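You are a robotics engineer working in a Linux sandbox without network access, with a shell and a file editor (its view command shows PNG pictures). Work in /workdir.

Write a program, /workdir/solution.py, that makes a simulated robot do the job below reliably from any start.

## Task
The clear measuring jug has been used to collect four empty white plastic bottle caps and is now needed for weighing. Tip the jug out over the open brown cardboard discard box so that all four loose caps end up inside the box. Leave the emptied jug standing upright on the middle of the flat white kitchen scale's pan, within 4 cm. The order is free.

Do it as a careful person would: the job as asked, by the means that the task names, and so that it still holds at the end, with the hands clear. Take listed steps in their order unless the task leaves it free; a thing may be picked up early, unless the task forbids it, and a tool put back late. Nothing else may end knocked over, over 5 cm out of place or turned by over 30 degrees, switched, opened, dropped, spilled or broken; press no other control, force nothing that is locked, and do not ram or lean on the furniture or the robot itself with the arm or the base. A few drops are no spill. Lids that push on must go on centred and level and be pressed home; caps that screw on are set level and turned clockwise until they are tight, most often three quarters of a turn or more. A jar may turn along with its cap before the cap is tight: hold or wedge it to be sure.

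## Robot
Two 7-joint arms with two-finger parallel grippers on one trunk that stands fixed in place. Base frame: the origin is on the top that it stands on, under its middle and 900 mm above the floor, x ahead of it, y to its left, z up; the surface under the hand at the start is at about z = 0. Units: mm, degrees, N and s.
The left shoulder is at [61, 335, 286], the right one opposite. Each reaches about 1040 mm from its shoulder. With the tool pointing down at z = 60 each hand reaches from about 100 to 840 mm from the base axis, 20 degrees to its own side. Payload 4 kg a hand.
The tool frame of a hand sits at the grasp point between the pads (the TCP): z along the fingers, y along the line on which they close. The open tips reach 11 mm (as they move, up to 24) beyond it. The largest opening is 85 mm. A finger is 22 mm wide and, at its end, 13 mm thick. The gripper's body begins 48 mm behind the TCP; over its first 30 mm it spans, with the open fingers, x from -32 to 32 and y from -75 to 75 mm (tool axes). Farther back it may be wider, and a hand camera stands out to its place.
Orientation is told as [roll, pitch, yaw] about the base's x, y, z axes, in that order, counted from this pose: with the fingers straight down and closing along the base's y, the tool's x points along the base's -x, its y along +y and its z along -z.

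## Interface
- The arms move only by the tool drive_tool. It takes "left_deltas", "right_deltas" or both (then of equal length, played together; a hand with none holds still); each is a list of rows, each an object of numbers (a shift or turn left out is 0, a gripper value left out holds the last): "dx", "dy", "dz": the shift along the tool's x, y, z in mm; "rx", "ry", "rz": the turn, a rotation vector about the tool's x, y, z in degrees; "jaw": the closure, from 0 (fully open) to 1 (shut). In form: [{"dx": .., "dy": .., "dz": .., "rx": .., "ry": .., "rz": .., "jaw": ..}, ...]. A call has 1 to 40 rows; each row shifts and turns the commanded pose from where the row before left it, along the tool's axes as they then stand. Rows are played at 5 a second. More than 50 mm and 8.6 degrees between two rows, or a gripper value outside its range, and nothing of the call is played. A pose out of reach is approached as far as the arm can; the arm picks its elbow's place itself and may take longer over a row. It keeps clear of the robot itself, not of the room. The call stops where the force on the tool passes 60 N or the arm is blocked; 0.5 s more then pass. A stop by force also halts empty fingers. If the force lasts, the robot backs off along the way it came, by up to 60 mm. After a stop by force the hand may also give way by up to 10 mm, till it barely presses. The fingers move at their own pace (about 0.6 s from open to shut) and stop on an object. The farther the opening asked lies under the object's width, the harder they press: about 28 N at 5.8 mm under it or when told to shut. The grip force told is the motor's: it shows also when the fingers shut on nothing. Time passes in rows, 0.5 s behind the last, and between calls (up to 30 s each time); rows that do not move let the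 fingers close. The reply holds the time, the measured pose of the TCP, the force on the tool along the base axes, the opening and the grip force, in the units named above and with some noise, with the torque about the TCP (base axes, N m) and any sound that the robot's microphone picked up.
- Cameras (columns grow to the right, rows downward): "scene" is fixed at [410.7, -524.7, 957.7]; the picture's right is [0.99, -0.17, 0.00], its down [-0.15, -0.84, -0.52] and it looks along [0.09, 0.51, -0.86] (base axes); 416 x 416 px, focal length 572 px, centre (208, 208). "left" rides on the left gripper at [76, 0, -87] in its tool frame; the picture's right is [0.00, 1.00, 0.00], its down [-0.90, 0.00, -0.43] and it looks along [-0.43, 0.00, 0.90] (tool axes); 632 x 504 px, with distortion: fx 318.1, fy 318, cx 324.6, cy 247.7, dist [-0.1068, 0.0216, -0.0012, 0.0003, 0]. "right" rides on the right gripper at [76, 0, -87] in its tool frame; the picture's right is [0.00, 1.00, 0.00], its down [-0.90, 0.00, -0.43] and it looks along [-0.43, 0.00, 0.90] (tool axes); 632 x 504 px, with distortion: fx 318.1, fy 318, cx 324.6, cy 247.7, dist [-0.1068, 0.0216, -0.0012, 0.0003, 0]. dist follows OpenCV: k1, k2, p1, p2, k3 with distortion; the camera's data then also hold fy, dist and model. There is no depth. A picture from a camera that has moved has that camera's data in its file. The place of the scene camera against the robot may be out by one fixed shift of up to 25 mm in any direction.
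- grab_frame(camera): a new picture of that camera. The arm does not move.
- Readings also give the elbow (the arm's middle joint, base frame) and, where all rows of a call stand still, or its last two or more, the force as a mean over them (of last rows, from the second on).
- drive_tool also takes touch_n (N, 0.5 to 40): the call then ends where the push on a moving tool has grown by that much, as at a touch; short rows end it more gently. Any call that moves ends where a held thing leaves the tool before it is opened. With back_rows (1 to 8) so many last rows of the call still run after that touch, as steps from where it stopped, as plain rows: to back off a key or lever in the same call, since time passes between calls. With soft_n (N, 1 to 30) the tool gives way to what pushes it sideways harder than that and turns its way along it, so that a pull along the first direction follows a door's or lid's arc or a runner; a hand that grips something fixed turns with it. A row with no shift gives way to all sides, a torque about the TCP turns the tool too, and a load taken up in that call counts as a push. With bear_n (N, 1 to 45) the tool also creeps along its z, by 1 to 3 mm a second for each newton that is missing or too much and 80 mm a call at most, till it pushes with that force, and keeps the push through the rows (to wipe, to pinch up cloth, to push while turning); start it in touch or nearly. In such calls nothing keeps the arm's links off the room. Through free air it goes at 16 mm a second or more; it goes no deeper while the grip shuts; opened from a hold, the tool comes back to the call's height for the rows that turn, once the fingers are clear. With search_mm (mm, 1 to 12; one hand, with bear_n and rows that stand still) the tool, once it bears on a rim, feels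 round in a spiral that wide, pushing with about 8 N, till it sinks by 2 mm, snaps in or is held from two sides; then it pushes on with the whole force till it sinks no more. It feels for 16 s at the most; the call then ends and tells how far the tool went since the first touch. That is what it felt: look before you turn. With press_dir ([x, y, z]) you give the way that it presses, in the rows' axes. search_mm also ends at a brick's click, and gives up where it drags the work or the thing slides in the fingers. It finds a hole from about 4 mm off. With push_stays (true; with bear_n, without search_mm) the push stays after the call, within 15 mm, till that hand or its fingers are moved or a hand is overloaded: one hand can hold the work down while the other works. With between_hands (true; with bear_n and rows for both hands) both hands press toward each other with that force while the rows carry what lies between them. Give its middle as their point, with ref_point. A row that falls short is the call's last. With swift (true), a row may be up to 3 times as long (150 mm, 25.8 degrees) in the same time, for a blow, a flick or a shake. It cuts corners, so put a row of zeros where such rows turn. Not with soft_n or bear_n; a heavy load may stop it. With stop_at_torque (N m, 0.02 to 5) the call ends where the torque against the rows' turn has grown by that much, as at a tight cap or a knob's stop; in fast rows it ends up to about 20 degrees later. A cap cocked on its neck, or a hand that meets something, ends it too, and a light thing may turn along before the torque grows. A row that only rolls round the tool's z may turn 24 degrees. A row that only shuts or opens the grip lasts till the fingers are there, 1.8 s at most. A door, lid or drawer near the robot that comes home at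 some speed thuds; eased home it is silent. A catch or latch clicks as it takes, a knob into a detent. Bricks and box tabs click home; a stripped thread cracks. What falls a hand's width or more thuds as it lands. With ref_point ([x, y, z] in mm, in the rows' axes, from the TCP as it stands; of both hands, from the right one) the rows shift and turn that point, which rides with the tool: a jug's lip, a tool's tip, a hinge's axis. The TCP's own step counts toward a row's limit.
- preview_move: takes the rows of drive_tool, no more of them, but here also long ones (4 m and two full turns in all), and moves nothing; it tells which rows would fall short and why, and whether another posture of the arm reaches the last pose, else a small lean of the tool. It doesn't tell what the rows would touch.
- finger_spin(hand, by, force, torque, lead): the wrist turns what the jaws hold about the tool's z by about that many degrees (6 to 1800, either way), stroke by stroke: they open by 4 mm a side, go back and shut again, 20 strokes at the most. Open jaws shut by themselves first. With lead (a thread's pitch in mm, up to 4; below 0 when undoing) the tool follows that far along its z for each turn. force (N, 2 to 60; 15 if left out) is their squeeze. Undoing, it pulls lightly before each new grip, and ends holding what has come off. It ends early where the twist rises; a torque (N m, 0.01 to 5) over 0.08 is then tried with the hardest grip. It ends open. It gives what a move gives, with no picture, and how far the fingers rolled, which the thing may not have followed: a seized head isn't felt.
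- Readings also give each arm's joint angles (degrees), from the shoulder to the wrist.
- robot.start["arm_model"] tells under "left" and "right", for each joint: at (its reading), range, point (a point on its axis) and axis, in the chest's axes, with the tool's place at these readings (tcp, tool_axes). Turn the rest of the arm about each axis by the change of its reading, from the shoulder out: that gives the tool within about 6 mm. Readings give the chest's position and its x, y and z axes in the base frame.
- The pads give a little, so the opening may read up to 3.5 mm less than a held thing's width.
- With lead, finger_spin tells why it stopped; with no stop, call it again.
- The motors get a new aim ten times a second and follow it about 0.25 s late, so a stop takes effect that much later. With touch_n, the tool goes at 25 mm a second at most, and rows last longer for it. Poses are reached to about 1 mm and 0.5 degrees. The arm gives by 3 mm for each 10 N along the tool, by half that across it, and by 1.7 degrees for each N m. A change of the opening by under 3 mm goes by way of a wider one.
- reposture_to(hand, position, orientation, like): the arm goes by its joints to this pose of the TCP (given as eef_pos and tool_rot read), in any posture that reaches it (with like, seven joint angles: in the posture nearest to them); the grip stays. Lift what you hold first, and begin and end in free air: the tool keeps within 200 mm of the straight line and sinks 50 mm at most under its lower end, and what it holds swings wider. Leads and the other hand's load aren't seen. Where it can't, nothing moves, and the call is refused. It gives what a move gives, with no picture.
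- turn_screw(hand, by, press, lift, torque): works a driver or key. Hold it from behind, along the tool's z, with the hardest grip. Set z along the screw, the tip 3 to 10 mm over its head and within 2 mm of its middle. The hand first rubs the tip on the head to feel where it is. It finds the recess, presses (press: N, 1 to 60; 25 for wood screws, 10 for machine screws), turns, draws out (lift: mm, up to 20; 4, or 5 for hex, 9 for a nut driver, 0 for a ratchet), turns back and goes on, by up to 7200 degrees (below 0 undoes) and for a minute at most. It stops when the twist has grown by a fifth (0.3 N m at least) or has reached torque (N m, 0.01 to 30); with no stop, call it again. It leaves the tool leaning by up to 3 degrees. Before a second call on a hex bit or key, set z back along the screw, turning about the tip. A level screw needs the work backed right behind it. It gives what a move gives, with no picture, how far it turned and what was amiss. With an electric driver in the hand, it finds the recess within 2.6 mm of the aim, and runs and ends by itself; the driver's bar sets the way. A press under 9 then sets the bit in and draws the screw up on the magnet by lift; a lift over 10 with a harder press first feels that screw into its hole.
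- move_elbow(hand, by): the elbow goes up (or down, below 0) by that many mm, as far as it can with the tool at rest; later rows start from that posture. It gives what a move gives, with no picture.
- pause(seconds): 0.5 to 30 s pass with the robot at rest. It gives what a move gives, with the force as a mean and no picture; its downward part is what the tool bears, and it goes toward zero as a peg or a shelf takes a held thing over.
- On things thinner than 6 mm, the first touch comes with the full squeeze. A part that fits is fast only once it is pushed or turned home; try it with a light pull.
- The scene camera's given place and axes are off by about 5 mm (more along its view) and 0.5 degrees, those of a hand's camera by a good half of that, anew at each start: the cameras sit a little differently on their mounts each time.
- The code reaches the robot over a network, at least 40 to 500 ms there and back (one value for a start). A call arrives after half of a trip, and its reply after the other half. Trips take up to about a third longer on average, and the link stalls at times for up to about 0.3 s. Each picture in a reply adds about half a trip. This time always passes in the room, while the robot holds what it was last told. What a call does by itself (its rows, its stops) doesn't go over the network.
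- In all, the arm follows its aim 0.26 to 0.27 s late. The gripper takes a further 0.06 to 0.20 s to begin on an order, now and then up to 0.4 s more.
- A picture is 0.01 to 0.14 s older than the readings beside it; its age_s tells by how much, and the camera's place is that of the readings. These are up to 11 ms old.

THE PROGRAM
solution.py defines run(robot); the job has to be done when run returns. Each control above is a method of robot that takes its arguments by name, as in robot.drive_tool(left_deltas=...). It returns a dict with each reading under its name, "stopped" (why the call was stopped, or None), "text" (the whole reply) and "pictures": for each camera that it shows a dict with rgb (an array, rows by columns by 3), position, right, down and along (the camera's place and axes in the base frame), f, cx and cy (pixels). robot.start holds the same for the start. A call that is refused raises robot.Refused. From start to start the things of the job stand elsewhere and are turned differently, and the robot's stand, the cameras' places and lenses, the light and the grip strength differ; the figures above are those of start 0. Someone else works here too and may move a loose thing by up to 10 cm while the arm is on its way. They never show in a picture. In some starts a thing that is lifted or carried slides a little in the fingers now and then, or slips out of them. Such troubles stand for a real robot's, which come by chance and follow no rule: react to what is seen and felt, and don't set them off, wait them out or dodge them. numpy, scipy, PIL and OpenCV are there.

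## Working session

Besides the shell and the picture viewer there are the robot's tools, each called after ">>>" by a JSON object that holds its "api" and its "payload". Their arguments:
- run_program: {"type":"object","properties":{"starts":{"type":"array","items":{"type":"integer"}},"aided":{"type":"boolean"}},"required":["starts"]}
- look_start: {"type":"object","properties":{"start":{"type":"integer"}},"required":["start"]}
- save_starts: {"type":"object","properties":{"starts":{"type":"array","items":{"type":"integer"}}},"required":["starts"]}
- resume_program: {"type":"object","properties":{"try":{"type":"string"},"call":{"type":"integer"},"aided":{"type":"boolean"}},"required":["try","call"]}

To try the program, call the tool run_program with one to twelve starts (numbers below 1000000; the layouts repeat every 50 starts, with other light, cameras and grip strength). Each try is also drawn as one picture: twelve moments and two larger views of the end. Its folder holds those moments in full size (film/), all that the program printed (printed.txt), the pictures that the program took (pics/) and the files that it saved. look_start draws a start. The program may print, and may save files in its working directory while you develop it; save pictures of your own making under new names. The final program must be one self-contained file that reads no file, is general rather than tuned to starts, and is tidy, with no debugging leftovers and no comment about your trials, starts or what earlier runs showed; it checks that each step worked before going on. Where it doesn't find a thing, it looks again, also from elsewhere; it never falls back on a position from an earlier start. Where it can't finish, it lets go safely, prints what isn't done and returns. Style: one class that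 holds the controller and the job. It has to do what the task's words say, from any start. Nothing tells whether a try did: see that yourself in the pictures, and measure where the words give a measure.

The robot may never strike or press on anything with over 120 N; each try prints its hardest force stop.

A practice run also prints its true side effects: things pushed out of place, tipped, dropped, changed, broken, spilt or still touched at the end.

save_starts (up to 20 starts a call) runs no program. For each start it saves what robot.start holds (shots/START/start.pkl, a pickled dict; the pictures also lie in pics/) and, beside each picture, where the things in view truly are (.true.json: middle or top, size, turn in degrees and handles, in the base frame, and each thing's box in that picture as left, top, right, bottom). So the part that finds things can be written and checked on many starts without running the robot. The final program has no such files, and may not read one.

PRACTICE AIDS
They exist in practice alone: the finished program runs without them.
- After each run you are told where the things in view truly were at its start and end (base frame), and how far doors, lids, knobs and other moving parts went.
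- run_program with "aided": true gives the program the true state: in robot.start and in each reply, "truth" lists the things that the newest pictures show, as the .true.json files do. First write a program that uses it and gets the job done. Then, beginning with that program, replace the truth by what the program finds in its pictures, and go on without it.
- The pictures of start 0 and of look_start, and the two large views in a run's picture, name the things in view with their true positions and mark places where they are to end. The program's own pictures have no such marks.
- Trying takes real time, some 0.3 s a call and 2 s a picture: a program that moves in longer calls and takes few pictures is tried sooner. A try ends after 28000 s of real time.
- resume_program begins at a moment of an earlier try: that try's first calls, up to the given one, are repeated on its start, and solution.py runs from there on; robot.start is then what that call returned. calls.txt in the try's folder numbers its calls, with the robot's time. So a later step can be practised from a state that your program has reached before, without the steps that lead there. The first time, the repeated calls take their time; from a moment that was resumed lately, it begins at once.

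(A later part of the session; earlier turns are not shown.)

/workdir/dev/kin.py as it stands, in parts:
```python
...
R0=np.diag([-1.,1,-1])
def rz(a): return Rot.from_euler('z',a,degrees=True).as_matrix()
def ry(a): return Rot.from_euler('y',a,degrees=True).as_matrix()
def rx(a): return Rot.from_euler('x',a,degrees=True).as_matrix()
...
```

>>> {"api": "run_program", "payload": {"starts": [1,2,3,4,5,6], "aided": true}}

```text
start 1: the program crashed; ended at 34 s after 26 calls; force stops 0; side effects: jug tipped; scale is still touched; jug is still touched; jug does not stay where it was left; picture: runs/004_start1/film.png
truly, at the start (base frame, mm): measuring jug middle [436.0, 70.0, 73.0], turned -168.0 degrees; delivery carton middle [428.0, 297.0, 75.0], turned -178.0 degrees; kitchen scale pan top [448.0, -205.0, 18.0], turned -90.0 degrees; bottle cap middle [465.0, 96.0, 12.0], turned -77.0 degrees; bottle cap middle [473.0, 58.0, 12.0], turned -80.0 degrees; bottle cap middle [427.0, 88.0, 12.0], turned -80.0 degrees; bottle cap middle [435.0, 50.0, 12.0], turned -77.0 degrees; bottle cap middle [515.0, -347.0, 190.0], turned -90.0 degrees; bottle cap middle [444.0, -353.0, 190.0], turned -93.0 degrees; bottle cap middle [445.0, 475.0, 196.0], turned -80.0 degrees; bottle cap middle [588.0, -356.0, 190.0], turned -88.0 degrees; bottle cap middle [524.0, 478.0, 196.0], turned -110.0 degrees; kitchen scale middle [430.0, -205.0, 9.0], turned -90.0 degrees; bottle cap middle [440.0, 562.0, 196.0], turned -95.0 degrees; green tea bottle middle [515.0, -347.0, 97.0], turned -90.0 degrees; green tea bottle middle [444.0, -353.0, 97.0], turned -93.0 degrees
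truly, at the end (base frame, mm): measuring jug middle [466.0, 355.0, 319.0], turned -24.0 degrees; delivery carton middle [428.0, 297.0, 75.0], turned -178.0 degrees; bottle cap middle [510.0, 243.0, 14.0], turned 105.0 degrees; bottle cap middle [411.0, 235.0, 25.0], turned -121.0 degrees; bottle cap middle [362.0, 231.0, 14.0], turned 81.0 degrees; bottle cap middle [442.0, 270.0, 14.0], turned -117.0 degrees; bottle cap middle [445.0, 475.0, 196.0], turned -80.0 degrees; bottle cap middle [524.0, 478.0, 196.0], turned -110.0 degrees; bottle cap middle [604.0, 482.0, 196.0], turned -60.0 degrees; bottle cap middle [440.0, 562.0, 196.0], turned -95.0 degrees; green power key middle [345.0, 646.0, 320.0], slid to -0.0 (shut 0.0, open 4.0); mint water bottle middle [445.0, 475.0, 101.0], turned -80.0 degrees; bottle cap middle [520.0, 565.0, 196.0], turned -75.0 degrees; mint water bottle middle [524.0, 478.0, 101.0], turned -110.0 degrees; bottle cap middle [600.0, 568.0, 196.0], turned -40.0 degrees; mint water bottle middle [604.0, 482.0, 101.0], turned -60.0 degrees
truly, parts that move: green power key slides from 0 (shut) to 4 (open) mm: -0 at the start, -0 to -0 on the way, -0 at the end; clear ticket flap turns from 0 (shut) to 105 (open) degrees: -0 at the start, -0 to -0 on the way, -0 at the end; kitchen scale tare button slides from 0 (shut) to 2 (open) mm: -0 at the start, -0 to -0 on the way, -0 at the end
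7, 2, 55, 138] el [266, -196, 627]
   INHAND lift [14.5 49.6 53.5] 0 -170.0 
up t 13.0 [447, -3, 308] Fz -2.3 w 3.7 23.1 q [32, 26, -11, 73, 2, 78, 138] el [220, -241, 666]
   INHAND up [14.5 50.4 53.7] 0 -170.0 
yaw t 19.9 [463, 109, 307] Fz 0.0 w 3.7 23.6 q [57, 47, 27, 38, -17, 102, -55] el [237, -77, 572]
   INHAND yaw [14.8 49.8 53.5] 0 -5.0 
   INHAND yaw [14.8 49.7 54.5] 0 -4.0 
go t 23.3 [458, 405, 402] Fz -2.4 w 3.7 22.5 q [62, 41, 15, 54, -44, 38, -47] el [192, -88, 602]
   INHAND go [15.1 49.4 53.5] 59 -10.0 
   INHAND go [15.1 49.4 53.5] 59 -10.0 
t95 t 27.6 [440, 345, 344] Fz -1.7 w 3.7 22.5 q [13, 87, -93, 97, -6, -35, 3] el [472, -245, 319]
t125 t 30.5 [437, 291, 330] Fz 7.6 w 3.4 22.6 q [12, 119, -107, 100, 44, -27, -3] el [422, -265, 84] the right upper arm leant on something, up to 75 N heard: thud, thud, thud, thud hardest press of base, trunk or arm so far: 69 N stopped in row 12 (right hand): the arm was blocked (upper arm on something outside); the commanded pose is now the measured one
     ERR [12.5  6.5 21.4] 6.4
   INHAND poured [ 9.2 50.7 54.8] 118 -22.0 
   INHAND poured [14.2 39.3 58.3] 120 -24.0 
back t 33.3 [433, 291, 340] Fz 10.0 w 3.4 22.6 q [13, 120, -108, 100, 50, -26, -6] el [421, -256, 85] the right upper arm leant on something, up to 68 N hardest press of base, trunk or arm so far: 69 N stopped in row 2 (right hand): the arm was blocked (upper arm on something outside); the commanded pose is now the measured one
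     ERR [ -24.4 -115.8  -62.2] 61.7
Traceback (most recent call last):
  File "solution.py", line 65, in run
    try: job(b)
         ~~~^^^
  File "solution.py", line 135, in job
    b.follow('right',lambda x:at(mouth(60)+(c2-mouth(60))*x,Y+(-180-Y)*x,60-60*x,az),tag='toscale')
    ~~~~~~~~^^^^^^^^^^^^^^^^^^^^^^^^^^^^^^^^^^^^^^^^^^^^^^^^^^^^^^^^^^^^^^^^^^^^^^^^^^^^^^^^^^^^^^^
  File "solution.py", line 38, in follow
    s.note(s.robot.drive_tool(**{h+'_deltas':rows[i:i+40]},**kw),tag)
           ~~~~~~~~~~~~~~~~~~^^^^^^^^^^^^^^^^^^^^^^^^^^^^^^^^^^^
Refused: row 1 steps farther than a row can; nothing moved

start 2: the program crashed; ended at 27 s after 25 calls; force stops 0; side effects: jug tipped; green/cap is still touched; jug is still touched; picture: runs/004_start2/film.png
truly, at the start (base frame, mm): measuring jug middle [364.0, 13.0, 73.0], turned 3.0 degrees; delivery carton middle [462.0, 248.0, 75.0], turned -90.0 degrees; kitchen scale pan top [448.0, -205.0, 18.0], turned -90.0 degrees; bottle cap middle [331.0, -9.0, 12.0], turned 94.0 degrees; bottle cap middle [329.0, 31.0, 12.0], turned 91.0 degrees; bottle cap middle [370.0, -7.0, 12.0], turned 91.0 degrees; bottle cap middle [368.0, 32.0, 12.0], turned 94.0 degrees; bottle cap middle [444.0, -353.0, 190.0], turned -93.0 degrees; bottle cap middle [515.0, -347.0, 190.0], turned -90.0 degrees; bottle cap middle [445.0, 475.0, 196.0], turned -80.0 degrees; bottle cap middle [588.0, -356.0, 190.0], turned -88.0 degrees; kitchen scale middle [430.0, -205.0, 9.0], turned -90.0 degrees; kitchen scale tare button middle [344.0, -260.0, 19.0], slid to -0.0 (shut 0.0, open 2.0); green tea bottle middle [444.0, -353.0, 97.0], turned -93.0 degrees; bottle cap middle [524.0, 478.0, 196.0], turned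 -110.0 degrees; bottle cap middle [442.0, -452.0, 190.0], turned -92.0 degrees
truly, at the end (base frame, mm): measuring jug middle [473.0, 344.0, 301.0], turned 165.0 degrees; delivery carton middle [462.0, 248.0, 75.0], turned -90.0 degrees; kitchen scale pan top [448.0, -205.0, 18.0], turned -90.0 degrees; bottle cap middle [456.0, 224.0, 14.0], turned 21.0 degrees; bottle cap middle [500.0, 362.0, 268.0], turned -36.0 degrees; bottle cap middle [445.0, 475.0, 196.0], turned -80.0 degrees; bottle cap middle [524.0, 478.0, 196.0], turned -110.0 degrees; bottle cap middle [604.0, 482.0, 196.0], turned -60.0 degrees; green power key middle [345.0, 646.0, 320.0], slid to -0.0 (shut 0.0, open 4.0); bottle cap middle [440.0, 562.0, 196.0], turned -95.0 degrees; bottle cap middle [520.0, 565.0, 196.0], turned -75.0 degrees; mint water bottle middle [445.0, 475.0, 101.0], turned -80.0 degrees; mint water bottle middle [524.0, 478.0, 101.0], turned -110.0 degrees; bottle cap middle [600.0, 568.0, 196.0], turned -40.0 degrees; mint water bottle middle [604.0, 482.0, 101.0], turned -60.0 degrees; mint water bottle middle [440.0, 562.0, 101.0], turned -95.0 degrees
truly, parts that move: kitchen scale tare button slides from 0 (shut) to 2 (open) mm: -0 at the start, -0 to -0 on the way, -0 at the end; green power key slides from 0 (shut) to 4 (open) mm: -0 at the start, -0 to -0 on the way, -0 at the end; clear ticket flap turns from 0 (shut) to 105 (open) degrees: -0 at the start, -0 to -0 on the way, -0 at the end
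 -4, 108, -2, 51, 139] el [167, -254, 686]
down t 7.9 [352, -40, 122] Fz -1.1 w 51.4 0.1 q [38, 26, -5, 112, -1, 39, 138] el [209, -217, 666]
     ERR [2.9 4.8 0.2] 0.2
jaw t 9.4 [352, -40, 122] Fz 0.0 w 5.3 18.2 q [38, 26, -5, 112, -1, 39, 138] el [209, -218, 664]
[0.01, -0.04, -0.02]
   INHAND shut [-14.6  52.2  53.5] 0 0.0 
lift t 10.9 [350, -46, 151] Fz -0.9 w 5.3 18.6 q [38, 23, -6, 110, -1, 44, 137] el [194, -234, 677]
   INHAND lift [-14.4  52.5  53.7] 1 -1.0 
up t 12.7 [350, -63, 308] Fz -2.1 w 5.3 18.2 q [34, 11, -7, 94, -2, 72, 140] el [131, -289, 699]
   INHAND up [-15.   52.1  53.5] 1 0.0 
yaw t 19.0 [365, 45, 308] Fz -3.0 w 5.3 18.8 q [63, 28, 19, 71, -6, 86, -60] el [154, -161, 658]
   INHAND yaw [-14.2  51.9  54.5] 1 164.0 
   INHAND yaw [-14.2  51.9  54.5] 1 164.0 
go t 22.0 [488, 358, 402] Fz -2.2 w 5.3 18.8 q [52, 38, 3, 59, -40, 36, -42] el [223, -127, 616]
   INHAND go [-14.8  52.1  54.2] 60 165.0 
   INHAND go [-14.8  52.1  54.2] 60 165.0 
t95 t 25.5 [474, 295, 344] Fz -0.5 w 5.3 18.3 q [5, 90, -97, 101, -10, -32, 11] el [479, -305, 294] heard: thud
t125 t 26.8 [471, 284, 347] Fz -6.3 w 5.3 18.5 q [5, 95, -100, 103, -3, -31, 13] el [484, -307, 250] the right upper arm leant on something, up to 75 N heard: thud, thud hardest press of base, trunk or arm so far: 69 N stopped in row 4 (right hand): the arm was blocked (upper arm on something outside); the commanded pose is now the measured one
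     ERR [12.2 48.6 37.8] 25.4
   INHAND poured [-15.2  53.9  53.6] 99 165.0 
   INHAND poured [-15.1  49.9  54. ] 99 165.0 
Traceback (most recent call last):
  File "solution.py", line 65, in run
    try: job(b)
         ~~~^^^
  File "solution.py", line 131, in job
    b.follow('right',lambda x:at(mouth(125-65*x),Y,125-65*x,az),tag='back')
    ~~~~~~~~^^^^^^^^^^^^^^^^^^^^^^^^^^^^^^^^^^^^^^^^^^^^^^^^^^^^^^^^^^^^^^^
  File "solution.py", line 38, in follow
    s.note(s.robot.drive_tool(**{h+'_deltas':rows[i:i+40]},**kw),tag)
           ~~~~~~~~~~~~~~~~~~^^^^^^^^^^^^^^^^^^^^^^^^^^^^^^^^^^^
Refused: row 1 steps farther than a row can; nothing moved

start 3: the program crashed; ended at 29 s after 25 calls; force stops 0; side effects: jug tipped; green/cap is still touched; green/cap is still touched; jug is still touched; jug does not stay where it was left; picture: runs/004_start3/film.png
truly, at the start (base frame, mm): measuring jug middle [370.0, 7.0, 73.0], turned 3.0 degrees; delivery carton middle [432.0, 299.0, 75.0], turned -88.0 degrees; kitchen scale pan top [398.0, -155.0, 18.0], turned -90.0 degrees; bottle cap middle [337.0, -14.0, 12.0], turned 94.0 degrees; bottle cap middle [335.0, 25.0, 12.0], turned 91.0 degrees; bottle cap middle [376.0, -13.0, 12.0], turned 91.0 degrees; bottle cap middle [374.0, 26.0, 12.0], turned 94.0 degrees; bottle cap middle [394.0, -303.0, 190.0], turned -93.0 degrees; bottle cap middle [465.0, -297.0, 190.0], turned -90.0 degrees; bottle cap middle [538.0, -306.0, 190.0], turned -88.0 degrees; bottle cap middle [392.0, -402.0, 190.0], turned -92.0 degrees; green tea bottle middle [394.0, -303.0, 97.0], turned -93.0 degrees; bottle cap middle [465.0, -404.0, 190.0], turned -89.0 degrees; green tea bottle middle [465.0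, -297.0, 97.0], turned -90.0 degrees; kitchen scale middle [380.0, -155.0, 9.0], turned -90.0 degrees; bottle cap middle [395.0, 525.0, 196.0], turned -80.0 degrees
truly, at the end (base frame, mm): measuring jug middle [440.0, 391.0, 289.0], turned 165.0 degrees; delivery carton middle [432.0, 299.0, 75.0], turned -88.0 degrees; kitchen scale pan top [398.0, -155.0, 18.0], turned -90.0 degrees; bottle cap middle [388.0, 201.0, 14.0], turned -90.0 degrees; bottle cap middle [394.0, 241.0, 14.0], turned 34.0 degrees; bottle cap middle [496.0, 275.0, 14.0], turned 140.0 degrees; bottle cap middle [395.0, 525.0, 196.0], turned -80.0 degrees; bottle cap middle [474.0, 528.0, 196.0], turned -110.0 degrees; bottle cap middle [554.0, 532.0, 196.0], turned -60.0 degrees; bottle cap middle [390.0, 612.0, 196.0], turned -95.0 degrees; bottle cap middle [470.0, 615.0, 196.0], turned -75.0 degrees; mint water bottle middle [395.0, 525.0, 101.0], turned -80.0 degrees; mint water bottle middle [474.0, 528.0, 101.0], turned -110.0 degrees; bottle cap middle [550.0, 618.0, 196.0], turned -40.0 degrees; mint water bottle middle [554.0, 532.0, 101.0], turned -60.0 degrees; mint water bottle middle [390.0, 612.0, 101.0], turned -95.0 degrees
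truly, parts that move: kitchen scale tare button slides from 0 (shut) to 2 (open) mm: -0 at the start, -0 to -0 on the way, -0 at the end; clear ticket flap turns from 0 (shut) to 105 (open) degrees: -0 at the start, -0 to -0 on the way, -0 at the end
92] Fz 0.3 w 51.2 0.0 q [36, 19, -5, 108, -2, 51, 140] el [176, -256, 686]
down t 7.6 [356, -50, 120] Fz 0.3 w 51.2 0.1 q [36, 26, -6, 112, -1, 39, 139] el [212, -225, 663]
jaw t 9.3 [356, -50, 120] Fz 0.1 w 5.3 30.2 q [37, 26, -6, 112, -1, 39, 139] el [211, -224, 667]
[-0.01, 0.0, 0.01]
   INHAND shut [-14.5  53.   51.5] 0 2.0 
lift t 11.0 [356, -50, 153] Fz -1.9 w 5.3 29.6 q [36, 23, -6, 110, -1, 45, 138] el [192, -237, 672]
   INHAND lift [-14.2  52.6  52.5] 0 2.0 
up t 12.9 [355, -71, 305] Fz -1.3 w 5.3 30.3 q [32, 11, -8, 95, -2, 72, 140] el [129, -293, 699]
   INHAND up [-14.2  52.3  52.3] 0 2.0 
yaw t 19.4 [371, 40, 309] Fz -1.5 w 5.3 30.2 q [61, 27, 17, 72, -6, 86, -59] el [158, -164, 661]
   INHAND yaw [-14.6  52.5  51.7] 1 167.0 
   INHAND yaw [-14.6  52.5  51.7] 1 167.0 
go t 22.9 [462, 409, 401] Fz -1.5 w 5.3 30.3 q [58, 42, 5, 52, -33, 36, -53] el [214, -95, 600]
   INHAND go [-14.2  52.6  50.9] 60 166.0 
   INHAND go [-14.2  53.4  51.5] 60 166.0 
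t95 t 26.5 [443, 346, 345] Fz -1.4 w 5.3 29.6 q [13, 83, -88, 97, -1, -34, -7] el [468, -250, 346]
t125 t 28.6 [438, 329, 334] Fz 1.5 w 5.3 30.0 q [11, 95, -92, 100, 18, -36, -7] el [476, -259, 256] the right upper arm leant on something, up to 58 N heard: thud, thud, thud, thud hardest press of base, trunk or arm so far: 39 N stopped in row 6 (right hand): the arm was blocked (upper arm on something outside); the commanded pose is now the measured one
     ERR [ 8.9 42.6 25.3] 20.8
   INHAND poured [-15.4  54.8  51.8] 104 165.0 
   INHAND poured [-15.3  52.9  52.2] 104 165.0 
Traceback (most recent call last):
  File "solution.py", line 65, in run
    try: job(b)
         ~~~^^^
  File "solution.py", line 131, in job
    b.follow('right',lambda x:at(mouth(125-65*x),Y,125-65*x,az),tag='back')
    ~~~~~~~~^^^^^^^^^^^^^^^^^^^^^^^^^^^^^^^^^^^^^^^^^^^^^^^^^^^^^^^^^^^^^^^
  File "solution.py", line 38, in follow
    s.note(s.robot.drive_tool(**{h+'_deltas':rows[i:i+40]},**kw),tag)
           ~~~~~~~~~~~~~~~~~~^^^^^^^^^^^^^^^^^^^^^^^^^^^^^^^^^^^
Refused: row 1 steps farther than a row can; nothing moved

start 4: the program ran to its end; ended at 50 s after 36 calls; force stops 0; side effects: none; picture: runs/004_start4/film.png
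truly, at the start (base frame, mm): measuring jug middle [508.0, 69.0, 73.0], turned -178.0 degrees; delivery carton middle [512.0, 298.0, 75.0], turned -90.0 degrees; kitchen scale pan top [498.0, -155.0, 18.0], turned -90.0 degrees; bottle cap middle [541.0, 90.0, 12.0], turned -86.0 degrees; bottle cap middle [543.0, 51.0, 12.0], turned -89.0 degrees; bottle cap middle [502.0, 89.0, 12.0], turned -89.0 degrees; bottle cap middle [504.0, 50.0, 12.0], turned -87.0 degrees; bottle cap middle [494.0, -303.0, 190.0], turned -93.0 degrees; clear ticket flap middle [283.0, 145.0, -3.0], turned to -0.0 degrees (shut 0.0, open 105.0); bottle cap middle [565.0, -297.0, 190.0], turned -90.0 degrees; bottle cap middle [495.0, 525.0, 196.0], turned -80.0 degrees; price ticket middle [320.0, 127.0, -25.0], turned -90.0 degrees
truly, at the end (base frame, mm): measuring jug middle [511.0, -152.0, 91.0], turned 4.0 degrees; delivery carton middle [512.0, 298.0, 75.0], turned -90.0 degrees; kitchen scale pan top [498.0, -155.0, 18.0], turned -90.0 degrees; bottle cap middle [545.0, 243.0, 14.0], turned -170.0 degrees; bottle cap middle [466.0, 236.0, 14.0], turned 47.0 degrees; bottle cap middle [587.0, 288.0, 25.0], turned -90.0 degrees; bottle cap middle [480.0, 198.0, 14.0], turned -152.0 degrees; kitchen scale middle [480.0, -155.0, 9.0], turned -90.0 degrees; green tea bottle middle [494.0, -303.0, 97.0], turned -93.0 degrees; bottle cap middle [495.0, 525.0, 196.0], turned -80.0 degrees; green tea bottle middle [565.0, -297.0, 97.0], turned -90.0 degrees; kitchen scale tare button middle [394.0, -210.0, 19.0], slid to -0.0 (shut 0.0, open 2.0); bottle cap middle [574.0, 528.0, 196.0], turned -110.0 degrees; green tea bottle middle [638.0, -306.0, 97.0], turned -88.0 degrees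; bottle cap middle [654.0, 532.0, 196.0], turned -60.0 degrees; price ticket middle [320.0, -138.0, -25.0], turned -90.0 degrees
truly, parts that move: clear ticket flap turns from 0 (shut) to 105 (open) degrees: -0 at the start, -0 to -0 on the way, -0 at the end; green power key slides from 0 (shut) to 4 (open) mm: -0 at the start, -0 to -0 on the way, -0 at the end; kitchen scale tare button slides from 0 (shut) to 2 (open) mm: -0 at the start, -0 to -0 on the way, -0 at the end
Fz -2.1 w 5.1 38.6 q [32, 31, -3, 64, -2, 82, 145] el [246, -219, 646]
   INHAND up [14.  52.3 54.4] 0 -178.0 
yaw t 18.1 [512, 106, 308] Fz -1.9 w 5.1 38.7 q [50, 55, 32, 20, -25, 111, -54] el [287, -66, 523]
   INHAND yaw [15.1 51.7 54.3] 0 -13.0 
   INHAND yaw [15.1 51.7 54.3] 0 -13.0 
go t 20.9 [542, 404, 403] Fz -1.3 w 5.1 38.6 q [54, 51, 18, 35, -48, 49, -48] el [256, -64, 552]
   INHAND go [14.5 51.8 54.3] 60 -14.0 
   INHAND go [14.5 51.8 54.3] 60 -14.0 
t95 t 25.0 [526, 346, 345] Fz -1.4 w 5.1 38.7 q [12, 94, -103, 85, -24, -24, 31] el [476, -255, 265]
t125 t 32.6 [508, 287, 329] Fz -2.2 w 5.1 39.0 q [10, 92, -70, 86, 70, -54, -64] el [476, -266, 273] the right upper arm leant on something, up to 73 N heard: thud, thud, thud hardest press of base, trunk or arm so far: 63 N stopped in row 13 (right hand): the arm was blocked (upper arm on something outside); the commanded pose is now the measured one
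     ERR [-1.   1.7 20.2] 2.4
   INHAND poured [15.  51.9 53.8] 125 -17.0 
   INHAND poured [15.  51.9 53.8] 125 -17.0 
back t 36.4 [543, 407, 404] Fz -2.3 w 5.1 38.5 q [40, 55, -37, 32, 11, 44, -68] el [324, -115, 532] hardest press of base, trunk or arm so far: 63 N
toscale t 40.8 [494, -89, 313] Fz -1.5 w 4.7 38.5 q [13, 31, -34, 68, 20, 88, -44] el [271, -288, 648] hardest press of base, trunk or arm so far: 63 N
   INHAND toscale [14.2 51.2 55.4] 1 4.0 
over t 42.5 [501, -96, 167] Fz -1.7 w 4.7 38.5 q [12, 38, -31, 85, 24, 66, -48] el [314, -283, 618] hardest press of base, trunk or arm so far: 63 N
   INHAND over [14.6 50.9 55. ] 1 5.0 
set t 44.8 [497, -97, 142] Fz 0.2 w 4.7 38.3 q [12, 40, -30, 88, 25, 62, -50] el [321, -281, 613] hardest press of base, trunk or arm so far: 63 N stopped in row 8 (right hand): the force on the tool changed by as much as was asked; the commanded pose now lies on the row's line, as far along as t
     ERR [-0.6  1.  12.1] 0.4
   INHAND set [14.3 51.1 55.1] 1 5.0 
jaw t 46.0 [497, -97, 142] Fz -0.8 w 46.5 0.0 q [12, 40, -30, 88, 25, 62, -50] el [321, -281, 613] hardest press of base, trunk or arm so far: 63 N
away t 47.2 [496, -92, 232] Fz 0.4 w 46.5 0.1 q [12, 34, -31, 79, 21, 75, -46] el [288, -286, 636] hardest press of base, trunk or arm so far: 63 N
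check t 49.7 [491, 298, 328] Fz 0.2 w 85.2 0.0 q [137, -34, 101, 84, 33, 89, 146] el [232, 474, 640] hardest press of base, trunk or arm so far: 63 N
CAPS [[545.0, 243.0, 14.0], [466.0, 236.0, 14.0], [587.0, 288.0, 25.0], [480.0, 198.0, 14.0]] box [512. 298.  75.]

start 5: the program crashed; ended at 30 s after 25 calls; force stops 0; side effects: jug tipped; green/cap is still touched; jug is still touched; picture: runs/004_start5/film.png
truly, at the start (base frame, mm): measuring jug middle [429.0, 0.0, 73.0], turned -12.0 degrees; delivery carton middle [442.0, 242.0, 75.0], turned 86.0 degrees; kitchen scale pan top [448.0, -205.0, 18.0], turned -90.0 degrees; bottle cap middle [392.0, -12.0, 12.0], turned 79.0 degrees; bottle cap middle [400.0, 26.0, 12.0], turned 76.0 degrees; bottle cap middle [430.0, -20.0, 12.0], turned 76.0 degrees; bottle cap middle [438.0, 18.0, 12.0], turned 79.0 degrees; bottle cap middle [444.0, -353.0, 190.0], turned -93.0 degrees; bottle cap middle [515.0, -347.0, 190.0], turned -90.0 degrees; bottle cap middle [588.0, -356.0, 190.0], turned -88.0 degrees; bottle cap middle [442.0, -452.0, 190.0], turned -92.0 degrees; green tea bottle middle [444.0, -353.0, 97.0], turned -93.0 degrees; kitchen scale tare button middle [344.0, -260.0, 19.0], slid to -0.0 (shut 0.0, open 2.0); bottle cap middle [445.0, 475.0, 196.0], turned -80.0 degrees; kitchen scale middle [430.0, -205.0, 9.0], turned -90.0 degrees; bottle cap middle [515.0, -454.0, 190.0], turned -89.0 degrees
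truly, at the end (base frame, mm): measuring jug middle [451.0, 336.0, 303.0], turned 168.0 degrees; delivery carton middle [442.0, 242.0, 75.0], turned 86.0 degrees; kitchen scale pan top [448.0, -205.0, 18.0], turned -90.0 degrees; bottle cap middle [414.0, 173.0, 14.0], turned -175.0 degrees; bottle cap middle [440.0, 242.0, 161.0], turned -16.0 degrees; bottle cap middle [430.0, 203.0, 23.0], turned 63.0 degrees; bottle cap middle [445.0, 475.0, 196.0], turned -80.0 degrees; bottle cap middle [524.0, 478.0, 196.0], turned -110.0 degrees; bottle cap middle [604.0, 482.0, 196.0], turned -60.0 degrees; green power key middle [345.0, 646.0, 320.0], slid to -0.0 (shut 0.0, open 4.0); bottle cap middle [440.0, 562.0, 196.0], turned -95.0 degrees; mint water bottle middle [445.0, 475.0, 101.0], turned -80.0 degrees; bottle cap middle [520.0, 565.0, 196.0], turned -75.0 degrees; mint water bottle middle [524.0, 478.0, 101.0], turned -110.0 degrees; bottle cap middle [600.0, 568.0, 196.0], turned -40.0 degrees; mint water bottle middle [604.0, 482.0, 101.0], turned -60.0 degrees
truly, parts that move: kitchen scale tare button slides from 0 (shut) to 2 (open) mm: -0 at the start, -0 to -0 on the way, -0 at the end; green power key slides from 0 (shut) to 4 (open) mm: -0 at the start, -0 to -0 on the way, -0 at the end; clear ticket flap turns from 0 (shut) to 105 (open) degrees: -0 at the start, -0 to -0 on the way, -0 at the end

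pre t 6.9 [415, -58, 193] Fz -0.2 w 51.4 0.0 q [21, 25, -20, 98, 6, 55, 138] el [229, -273, 667]
down t 8.8 [413, -54, 120] Fz 0.2 w 51.4 0.0 q [24, 32, -17, 104, 8, 43, 136] el [267, -248, 644]
jaw t 10.8 [413, -54, 121] Fz 0.6 w 3.7 25.8 q [24, 32, -17, 104, 8, 44, 136] el [260, -247, 646]
[-0.09, -0.01, 0.0]
   INHAND shut [-14.9  49.3  51.5] 0 -11.0 
lift t 12.5 [416, -53, 152] Fz -0.9 w 3.7 25.7 q [23, 29, -18, 101, 8, 49, 136] el [250, -257, 652]
   INHAND lift [-14.8  49.6  52.2] 0 -11.0 
up t 14.3 [414, -74, 308] Fz -1.2 w 3.7 25.7 q [18, 18, -22, 86, 4, 75, 141] el [183, -298, 686]
   INHAND up [-14.4  49.7  52.2] 0 -11.0 
yaw t 20.8 [430, 38, 308] Fz -2.1 w 3.7 26.0 q [52, 33, 11, 62, -4, 89, -57] el [204, -153, 641]
   INHAND yaw [-14.6  49.2  51.1] 0 155.0 
   INHAND yaw [-14.6  49.2  51.1] 0 155.0 
go t 23.9 [472, 351, 403] Fz -1.5 w 3.4 26.2 q [49, 36, -5, 64, -33, 32, -46] el [227, -149, 627]
   INHAND go [-15.   50.3  52.2] 59 160.0 
   INHAND go [-14.8  50.8  51.4] 59 160.0 
t95 t 27.7 [454, 290, 345] Fz -1.8 w 3.4 25.9 q [5, 87, -94, 104, -6, -35, 4] el [480, -301, 314]
t125 t 29.2 [449, 277, 343] Fz -3.5 w 3.6 25.8 q [4, 95, -96, 106, 6, -34, 5] el [478, -313, 251] the right upper arm leant on something, up to 55 N hardest press of base, trunk or arm so far: 53 N stopped in row 4 (right hand): the arm was blocked (upper arm on something outside); the commanded pose is now the measured one
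     ERR [10.  48.  33.7] 23.6
   INHAND poured [-14.2  52.3  51.2] 100 167.0 
   INHAND poured [-13.9  50.2  50.5] 101 167.0 
Traceback (most recent call last):
  File "solution.py", line 65, in run
    try: job(b)
         ~~~^^^
  File "solution.py", line 131, in job
    b.follow('right',lambda x:at(mouth(125-65*x),Y,125-65*x,az),tag='back')
    ~~~~~~~~^^^^^^^^^^^^^^^^^^^^^^^^^^^^^^^^^^^^^^^^^^^^^^^^^^^^^^^^^^^^^^^
  File "solution.py", line 38, in follow
    s.note(s.robot.drive_tool(**{h+'_deltas':rows[i:i+40]},**kw),tag)
           ~~~~~~~~~~~~~~~~~~^^^^^^^^^^^^^^^^^^^^^^^^^^^^^^^^^^^
Refused: row 1 steps farther than a row can; nothing moved

start 6: the program ran to its end; ended at 50 s after 36 calls; force stops 0; side effects: none; picture: runs/004_start6/film.png
truly, at the start (base frame, mm): measuring jug middle [560.0, 0.0, 73.0], turned 12.0 degrees; delivery carton middle [512.0, 248.0, 75.0], turned -90.0 degrees; kitchen scale pan top [498.0, -205.0, 18.0], turned -90.0 degrees; bottle cap middle [531.0, -26.0, 12.0], turned 104.0 degrees; bottle cap middle [523.0, 12.0, 12.0], turned 100.0 degrees; bottle cap middle [569.0, -18.0, 12.0], turned 100.0 degrees; bottle cap middle [561.0, 20.0, 12.0], turned 103.0 degrees; bottle cap middle [494.0, -353.0, 190.0], turned -93.0 degrees; bottle cap middle [565.0, -347.0, 190.0], turned -90.0 degrees; bottle cap middle [495.0, 475.0, 196.0], turned -80.0 degrees; clear ticket flap middle [283.0, 95.0, -3.0], turned to -0.0 degrees (shut 0.0, open 105.0); kitchen scale tare button middle [394.0, -260.0, 19.0], slid to -0.0 (shut 0.0, open 2.0); kitchen scale middle [480.0, -205.0, 9.0], turned -90.0 degrees; green tea bottle middle [494.0, -353.0, 97.0], turned -93.0 degrees; bottle cap middle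 [492.0, -452.0, 190.0], turned -92.0 degrees; bottle cap middle [638.0, -356.0, 190.0], turned -88.0 degrees
truly, at the end (base frame, mm): measuring jug middle [486.0, -207.0, 91.0], turned -168.0 degrees; delivery carton middle [512.0, 248.0, 75.0], turned -90.0 degrees; kitchen scale pan top [498.0, -205.0, 18.0], turned -90.0 degrees; bottle cap middle [472.0, 162.0, 14.0], turned -139.0 degrees; bottle cap middle [508.0, 179.0, 14.0], turned -25.0 degrees; bottle cap middle [497.0, 234.0, 14.0], turned 31.0 degrees; bottle cap middle [487.0, 300.0, 14.0], turned -13.0 degrees; bottle cap middle [494.0, -353.0, 190.0], turned -93.0 degrees; bottle cap middle [565.0, -347.0, 190.0], turned -90.0 degrees; kitchen scale middle [480.0, -205.0, 9.0], turned -90.0 degrees; green tea bottle middle [494.0, -353.0, 97.0], turned -93.0 degrees; bottle cap middle [495.0, 475.0, 196.0], turned -80.0 degrees; bottle cap middle [638.0, -356.0, 190.0], turned -88.0 degrees; green tea bottle middle [565.0, -347.0, 97.0], turned -90.0 degrees; kitchen scale tare button middle [394.0, -260.0, 19.0], slid to -0.0 (shut 0.0, open 2.0); bottle cap middle [574.0, 478.0, 196.0], turned -110.0 degrees
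truly, parts that move: clear ticket flap turns from 0 (shut) to 105 (open) degrees: -0 at the start, -0 to -0 on the way, -0 at the end; kitchen scale tare button slides from 0 (shut) to 2 (open) mm: -0 at the start, -0 to -0 on the way, -0 at the end; green power key slides from 0 (shut) to 4 (open) mm: -0 at the start, -0 to -0 on the way, -0 at the end
, 59, 2, 83, 145] el [280, -195, 619]
pre t 6.8 [546, -65, 193] Fz -0.2 w 51.1 0.1 q [24, 37, -3, 76, -2, 65, 154] el [295, -232, 624]
down t 8.7 [545, -59, 122] Fz 0.7 w 51.1 0.0 q [26, 42, -2, 81, -2, 56, 154] el [314, -212, 600]
jaw t 10.3 [545, -59, 121] Fz -0.6 w 3.9 22.6 q [26, 42, -2, 81, -2, 56, 154] el [314, -212, 600]
[-0.01, 0.0, 0.02]
   INHAND shut [-14.6  55.9  52.4] 0 13.0 
lift t 12.0 [546, -61, 152] Fz -1.6 w 3.9 23.0 q [25, 40, -3, 78, -2, 60, 154] el [305, -220, 609]
   INHAND lift [-15.   55.7  53. ] 0 13.0 
up t 13.9 [498, -79, 306] Fz -1.5 w 3.9 23.1 q [26, 26, -3, 73, -2, 79, 152] el [229, -254, 663]
   INHAND up [-14.7  56.   52.5] 0 13.0 
yaw t 20.4 [513, 32, 309] Fz -2.9 w 3.1 22.0 q [52, 44, 34, 45, -20, 98, -44] el [245, -102, 588]
   INHAND yaw [-13.7  55.6  54.8] 1 176.0 
   INHAND yaw [-14.   54.7  54.8] 2 176.0 
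go t 23.6 [541, 357, 403] Fz -2.0 w 3.1 21.5 q [54, 44, 18, 50, -53, 46, -38] el [239, -96, 589]
   INHAND go [-14.2  55.3  55. ] 59 170.0 
   INHAND go [-14.2  55.3  55. ] 59 170.0 
t95 t 26.8 [524, 296, 346] Fz -2.2 w 3.1 21.8 q [35, 46, -8, 94, -137, 56, 69] el [311, -161, 575]
t125 t 30.1 [509, 235, 307] Fz -1.4 w 3.1 21.9 q [31, 69, -12, 93, -140, 100, 87] el [398, -135, 439] heard: thud, thud, thud, thud
   INHAND poured [-13.9  55.3  54.5] 124 158.0 
   INHAND poured [-13.9  55.3  54.5] 124 158.0 
back t 34.3 [541, 358, 403] Fz -1.4 w 3.1 21.7 q [56, 44, 25, 50, -60, 47, -35] el [229, -86, 586]
toscale t 38.1 [499, -140, 316] Fz -0.8 w 3.1 21.8 q [49, 27, 40, 74, -13, 85, -11] el [193, -186, 657]
   INHAND toscale [-13.6  55.7  56. ] 1 -169.0 
over t 40.0 [498, -149, 163] Fz -0.6 w 3.1 21.3 q [48, 35, 36, 93, -18, 61, -7] el [230, -155, 631]
   INHAND over [-13.8  55.8  55.6] 1 -169.0 
set t 42.5 [499, -146, 143] Fz -0.5 w 3.1 21.5 q [47, 36, 35, 94, -19, 58, -6] el [237, -150, 621] stopped in row 8 (right hand): the force on the tool changed by as much as was asked; the commanded pose now lies on the row's line, as far along as t
     ERR [ 0.8  1.6 12.7] 0.2
   INHAND set [-13.8  55.7  55.9] 1 -169.0 
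jaw t 44.4 [499, -148, 142] Fz 0.0 w 47.2 0.1 q [47, 36, 35, 94, -19, 57, -7] el [239, -152, 624]
away t 45.9 [498, -141, 232] Fz 0.3 w 47.2 0.1 q [49, 30, 37, 85, -14, 71, -11] el [207, -172, 645]
check t 49.5 [492, 250, 329] Fz 0.1 w 85.5 0.0 q [145, -32, 106, 82, 31, 88, 143] el [245, 447, 644]
CAPS [[472.0, 162.0, 14.0], [508.0, 179.0, 14.0], [497.0, 234.0, 14.0], [487.0, 300.0, 14.0]] box [512. 248.  75.]
```

```bash
cd /workdir; grep -h "MOVED\|LOST" runs/004_start*/printed.txt; cd dev; cat >> kin.py <<'E'
def swivel_ik(hand,p,R,sw):
    """posture with the elbow swung by sw degrees (0 = up, + = outward for the right arm), wrist branch j6>0"""
    sh=np.array([60,-330 if hand=='right' else 330,286.]); w=p-309.5*R[:,2]
    d=w-sh; L=np.linalg.norm(d); n=d/L
    if L>730: return None
    a=(421**2-314.5**2+L*L)/(2*L); r=np.sqrt(421**2-a*a)
    up=np.array([0,0,1.])-n*n[2]; up/=np.linalg.norm(up); side=np.cross(n,up)
    e=sh+a*n+r*(np.cos(np.radians(sw))*up+np.sin(np.radians(sw))*side)
    f=(w-e)/314.5
    return e,w,np.degrees(np.arccos(f@R[:,2])),np.degrees(np.arccos(f@(e-sh)/421))
E
cat > p1.py <<'E'
from kin import *
np.set_printoptions(precision=0,suppress=True,linewidth=200)
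def unit(a): return np.array([np.cos(np.radians(a)),np.sin(np.radians(a)),0.])
G=np.array([0,-57,-23.]); Rg=rx(4)@R0
for box in [(350,130),(450,240),(530,310),(350,310),(540,130)]:
  for az in (75,90):
    print('box',box,'az',az)
    for t in (60,80,100,125):
        lip=np.array([box[0],box[1],200+max(0,40+145*np.cos(np.radians(t)))])+35*unit(az)
        c=lip+rz(az)@ry(-t)@[60,0,0]; Q=rz(az)@ry(-t)@rz(-270)
        p,R=c+Q@G,Q@Rg
        s=''
        for sw in (-20,0,20,40):
            r=swivel_ik('right',p,R,sw)
            if r: s+=f' sw{sw}: j6 {r[2]:4.0f} el {r[0]}'
        print('  ',t,'w',r[1] if r else None,'j4 %.0f'%r[3] if r else '',s)
E
python3 p1.py
```

```text
box (350, 130) az 75
   60 w [313.  -8. 575.] j4 95  sw-20: j6   39 el [  67. -176.  678.] sw0: j6   24 el [ 132. -238.  691.] sw20: j6   16 el [ 208. -287.  678.] sw40: j6   24 el [ 287. -315.  640.]
   80 w [292. -85. 451.] j4 121  sw-20: j6   56 el [  79. -159.  670.] sw0: j6   42 el [ 149. -236.  687.] sw20: j6   30 el [ 230. -302.  670.] sw40: j6   26 el [ 312. -348.  623.]
   100 w [ 280. -131.  302.] j4 135  sw-20: j6  101 el [184. -73. 596.] sw0: j6   91 el [ 255. -153.  614.] sw20: j6   80 el [ 328. -232.  596.] sw40: j6   70 el [ 394. -301.  541.]
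   125 w [ 278. -139.  150.] j4 131  sw-20: j6  146 el [276.   1. 431.] sw0: j6  135 el [352. -74. 448.] sw20: j6  120 el [ 417. -160.  431.] sw40: j6  103 el [ 461. -245.  382.]
box (350, 130) az 90
   60 w [350. -13. 575.] j4 92  sw-20: j6   55 el [  92. -165.  672.] sw0: j6   40 el [ 151. -231.  685.] sw20: j6   28 el [ 221. -283.  672.] sw40: j6   25 el [ 295. -317.  635.]
   80 w [350. -92. 451.] j4 114  sw-20: j6   70 el [ 122. -149.  661.] sw0: j6   53 el [ 181. -231.  677.] sw20: j6   35 el [ 250. -305.  661.] sw40: j6   18 el [ 322. -360.  614.]
   100 w [ 350. -140.  302.] j4 126  sw-20: j6  104 el [231. -92. 589.] sw0: j6   88 el [ 288. -181.  607.] sw20: j6   72 el [ 346. -269.  589.] sw40: j6   55 el [ 399. -345.  535.]
   125 w [ 350. -149.  150.] j4 122  sw-20: j6  141 el [323. -42. 444.] sw0: j6  125 el [ 384. -127.  461.] sw20: j6  107 el [ 434. -219.  444.] sw40: j6   88 el [ 466. -307.  395.]
box (450, 240) az 75
   60 w [413. 102. 575.] j4 63  sw-20: j6   43 el [170. -94. 617.] sw0: j6   33 el [ 217. -139.  627.] sw20: j6   29 el [ 270. -175.  617.] sw40: j6   32 el [ 323. -199.  588.]
   80 w [392.  25. 451.] j4 93  sw-20: j6   47 el [158. -96. 622.] sw0: j6   34 el [ 219. -160.  637.] sw20: j6   20 el [ 287. -217.  622.] sw40: j6   12 el [ 353. -259.  580.]
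   100 w [380. -21. 302.] j4 107  sw-20: j6   82 el [209. -51. 564.] sw0: j6   73 el [ 276. -122.  581.] sw20: j6   63 el [ 344. -191.  564.] sw40: j6   52 el [ 405. -251.  515.]
   125 w [378. -29. 150.] j4 104  sw-20: j6  119 el [269.  -0. 443.] sw0: j6  112 el [339. -66. 459.] sw20: j6  102 el [ 401. -139.  443.] sw40: j6   89 el [ 448. -210.  397.]
box (450, 240) az 90
   60 w [450.  97. 575.] j4 58  sw-20: j6   57 el [199. -90. 603.] sw0: j6   48 el [ 239. -134.  612.] sw20: j6   41 el [ 286. -170.  603.] sw40: j6   39 el [ 334. -195.  576.]
   80 w [450.  18. 451.] j4 85  sw-20: j6   62 el [200. -95. 606.] sw0: j6   48 el [ 252. -159.  620.] sw20: j6   32 el [ 310. -218.  606.] sw40: j6   17 el [ 367. -263.  566.]
   100 w [450. -30. 302.] j4 97  sw-20: j6   89 el [256. -64. 547.] sw0: j6   76 el [ 311. -137.  563.] sw20: j6   61 el [ 367. -209.  547.] sw40: j6   46 el [ 417. -272.  501.]
   125 w [450. -39. 150.] j4 94  sw-20: j6  119 el [314. -28. 433.] sw0: j6  109 el [371. -97. 448.] sw20: j6   96 el [ 421. -172.  433.] sw40: j6   81 el [ 458. -242.  390.]
box (530, 310) az 75
   60 w [493. 172. 575.] j4 21  sw-20: j6   54 el [275. -46. 510.] sw0: j6   52 el [292. -62. 513.] sw20: j6   50 el [310. -75. 510.] sw40: j6   51 el [328. -85. 499.]
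   80 w [472.  95. 451.] j4 67  sw-20: j6   41 el [225. -62. 566.] sw0: j6   29 el [ 272. -112.  577.] sw20: j6   17 el [ 323. -157.  566.] sw40: j6    4 el [ 372. -192.  532.]
   100 w [460.  49. 302.] j4 84  sw-20: j6   69 el [251. -37. 520.] sw0: j6   61 el [307. -96. 535.] sw20: j6   51 el [ 363. -156.  520.] sw40: j6   41 el [ 413. -207.  479.]
   125 w [458.  41. 150.] j4 82  sw-20: j6  101 el [293.  -4. 414.] sw0: j6   97 el [350. -60. 427.] sw20: j6   88 el [ 402. -120.  414.] sw40: j6   77 el [ 443. -179.  374.]
box (530, 310) az 90
   60 w None  
   80 w [530.  88. 451.] j4 56  sw-20: j6   57 el [270. -66. 538.] sw0: j6   47 el [ 306. -111.  548.] sw20: j6   36 el [ 347. -153.  538.] sw40: j6   27 el [ 386. -186.  510.]
   100 w [530.  40. 302.] j4 72  sw-20: j6   77 el [298. -51. 493.] sw0: j6   66 el [ 342. -108.  506.] sw20: j6   54 el [ 387. -165.  493.] sw40: j6   41 el [ 427. -214.  457.]
   125 w [530.  31. 150.] j4 69  sw-20: j6  103 el [336. -30. 390.] sw0: j6   96 el [381. -83. 402.] sw20: j6   86 el [ 421. -140.  390.] sw40: j6   74 el [ 452. -193.  355.]
box (350, 310) az 75
   60 w [313. 172. 575.] j4 62  sw-20: j6   35 el [119. -73. 614.] sw0: j6   27 el [ 173. -106.  624.] sw20: j6   27 el [ 232. -130.  614.] sw40: j6   34 el [ 288. -142.  585.]
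   80 w [292.  95. 451.] j4 93  sw-20: j6   36 el [ 96. -80. 623.] sw0: j6   25 el [ 171. -127.  638.] sw20: j6   20 el [ 251. -165.  623.] sw40: j6   23 el [ 326. -190.  581.]
   100 w [280.  49. 302.] j4 109  sw-20: j6   75 el [125. -23. 566.] sw0: j6   71 el [210. -72. 583.] sw20: j6   65 el [ 295. -121.  566.] sw40: j6   60 el [ 370. -163.  516.]
   125 w [278.  41. 150.] j4 106  sw-20: j6  115 el [168.  45. 444.] sw0: j6  113 el [254.   0. 461.] sw20: j6  106 el [335. -53. 444.] sw40: j6   96 el [ 400. -109.  398.]
box (350, 310) az 90
   60 w [350. 167. 575.] j4 58  sw-20: j6   48 el [143. -68. 605.] sw0: j6   39 el [ 193. -103.  615.] sw20: j6   34 el [ 247. -129.  605.] sw40: j6   35 el [ 299. -144.  578.]
   80 w [350.  88. 451.] j4 88  sw-20: j6   51 el [134. -75. 612.] sw0: j6   37 el [ 201. -127.  627.] sw20: j6   23 el [ 273. -171.  612.] sw40: j6    9 el [ 342. -203.  572.]
   100 w [350.  40. 302.] j4 102  sw-20: j6   83 el [177. -28. 555.] sw0: j6   72 el [251. -87. 572.] sw20: j6   60 el [ 325. -145.  555.] sw40: j6   48 el [ 391. -195.  508.]
   125 w [350.  31. 150.] j4 99  sw-20: j6  117 el [226.  25. 439.] sw0: j6  110 el [301. -29. 454.] sw20: j6   98 el [371. -91. 439.] sw40: j6   84 el [ 426. -152.  394.]
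box (540, 130) az 75
   60 w [503.  -8. 575.] j4 66  sw-20: j6   53 el [ 218. -133.  623.] sw0: j6   43 el [ 253. -190.  633.] sw20: j6   35 el [ 297. -241.  623.] sw40: j6   34 el [ 344. -279.  593.]
   80 w [482. -85. 451.] j4 92  sw-20: j6   61 el [ 223. -134.  621.] sw0: j6   46 el [ 262. -213.  636.] sw20: j6   30 el [ 311. -286.  621.] sw40: j6   14 el [ 362. -346.  579.]
   100 w [ 470. -131.  302.] j4 105  sw-20: j6   90 el [ 292. -111.  560.] sw0: j6   77 el [ 334. -197.  577.] sw20: j6   63 el [ 376. -283.  560.] sw40: j6   48 el [ 414. -359.  512.]
   125 w [ 468. -139.  150.] j4 102  sw-20: j6  123 el [364. -84. 441.] sw0: j6  113 el [ 408. -167.  457.] sw20: j6   99 el [ 444. -254.  441.] sw40: j6   83 el [ 466. -335.  396.]
box (540, 130) az 90
   60 w [540. -13. 575.] j4 58  sw-20: j6   68 el [ 251. -132.  605.] sw0: j6   58 el [ 280. -185.  615.] sw20: j6   51 el [ 317. -232.  605.] sw40: j6   47 el [ 357. -269.  578.]
   80 w [540. -92. 451.] j4 82  sw-20: j6   75 el [ 266. -139.  599.] sw0: j6   60 el [ 298. -212.  613.] sw20: j6   46 el [ 337. -282.  599.] sw40: j6   32 el [ 379. -340.  560.]
   100 w [ 540. -140.  302.] j4 92  sw-20: j6   97 el [ 332. -129.  537.] sw0: j6   82 el [ 363. -210.  552.] sw20: j6   66 el [ 396. -292.  537.] sw40: j6   50 el [ 425. -363.  492.]
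   125 w [ 540. -149.  150.] j4 89  sw-20: j6  123 el [ 393. -113.  425.] sw0: j6  111 el [ 427. -191.  440.] sw20: j6   97 el [ 453. -273.  425.] sw40: j6   81 el [ 469. -347.  383.]
```

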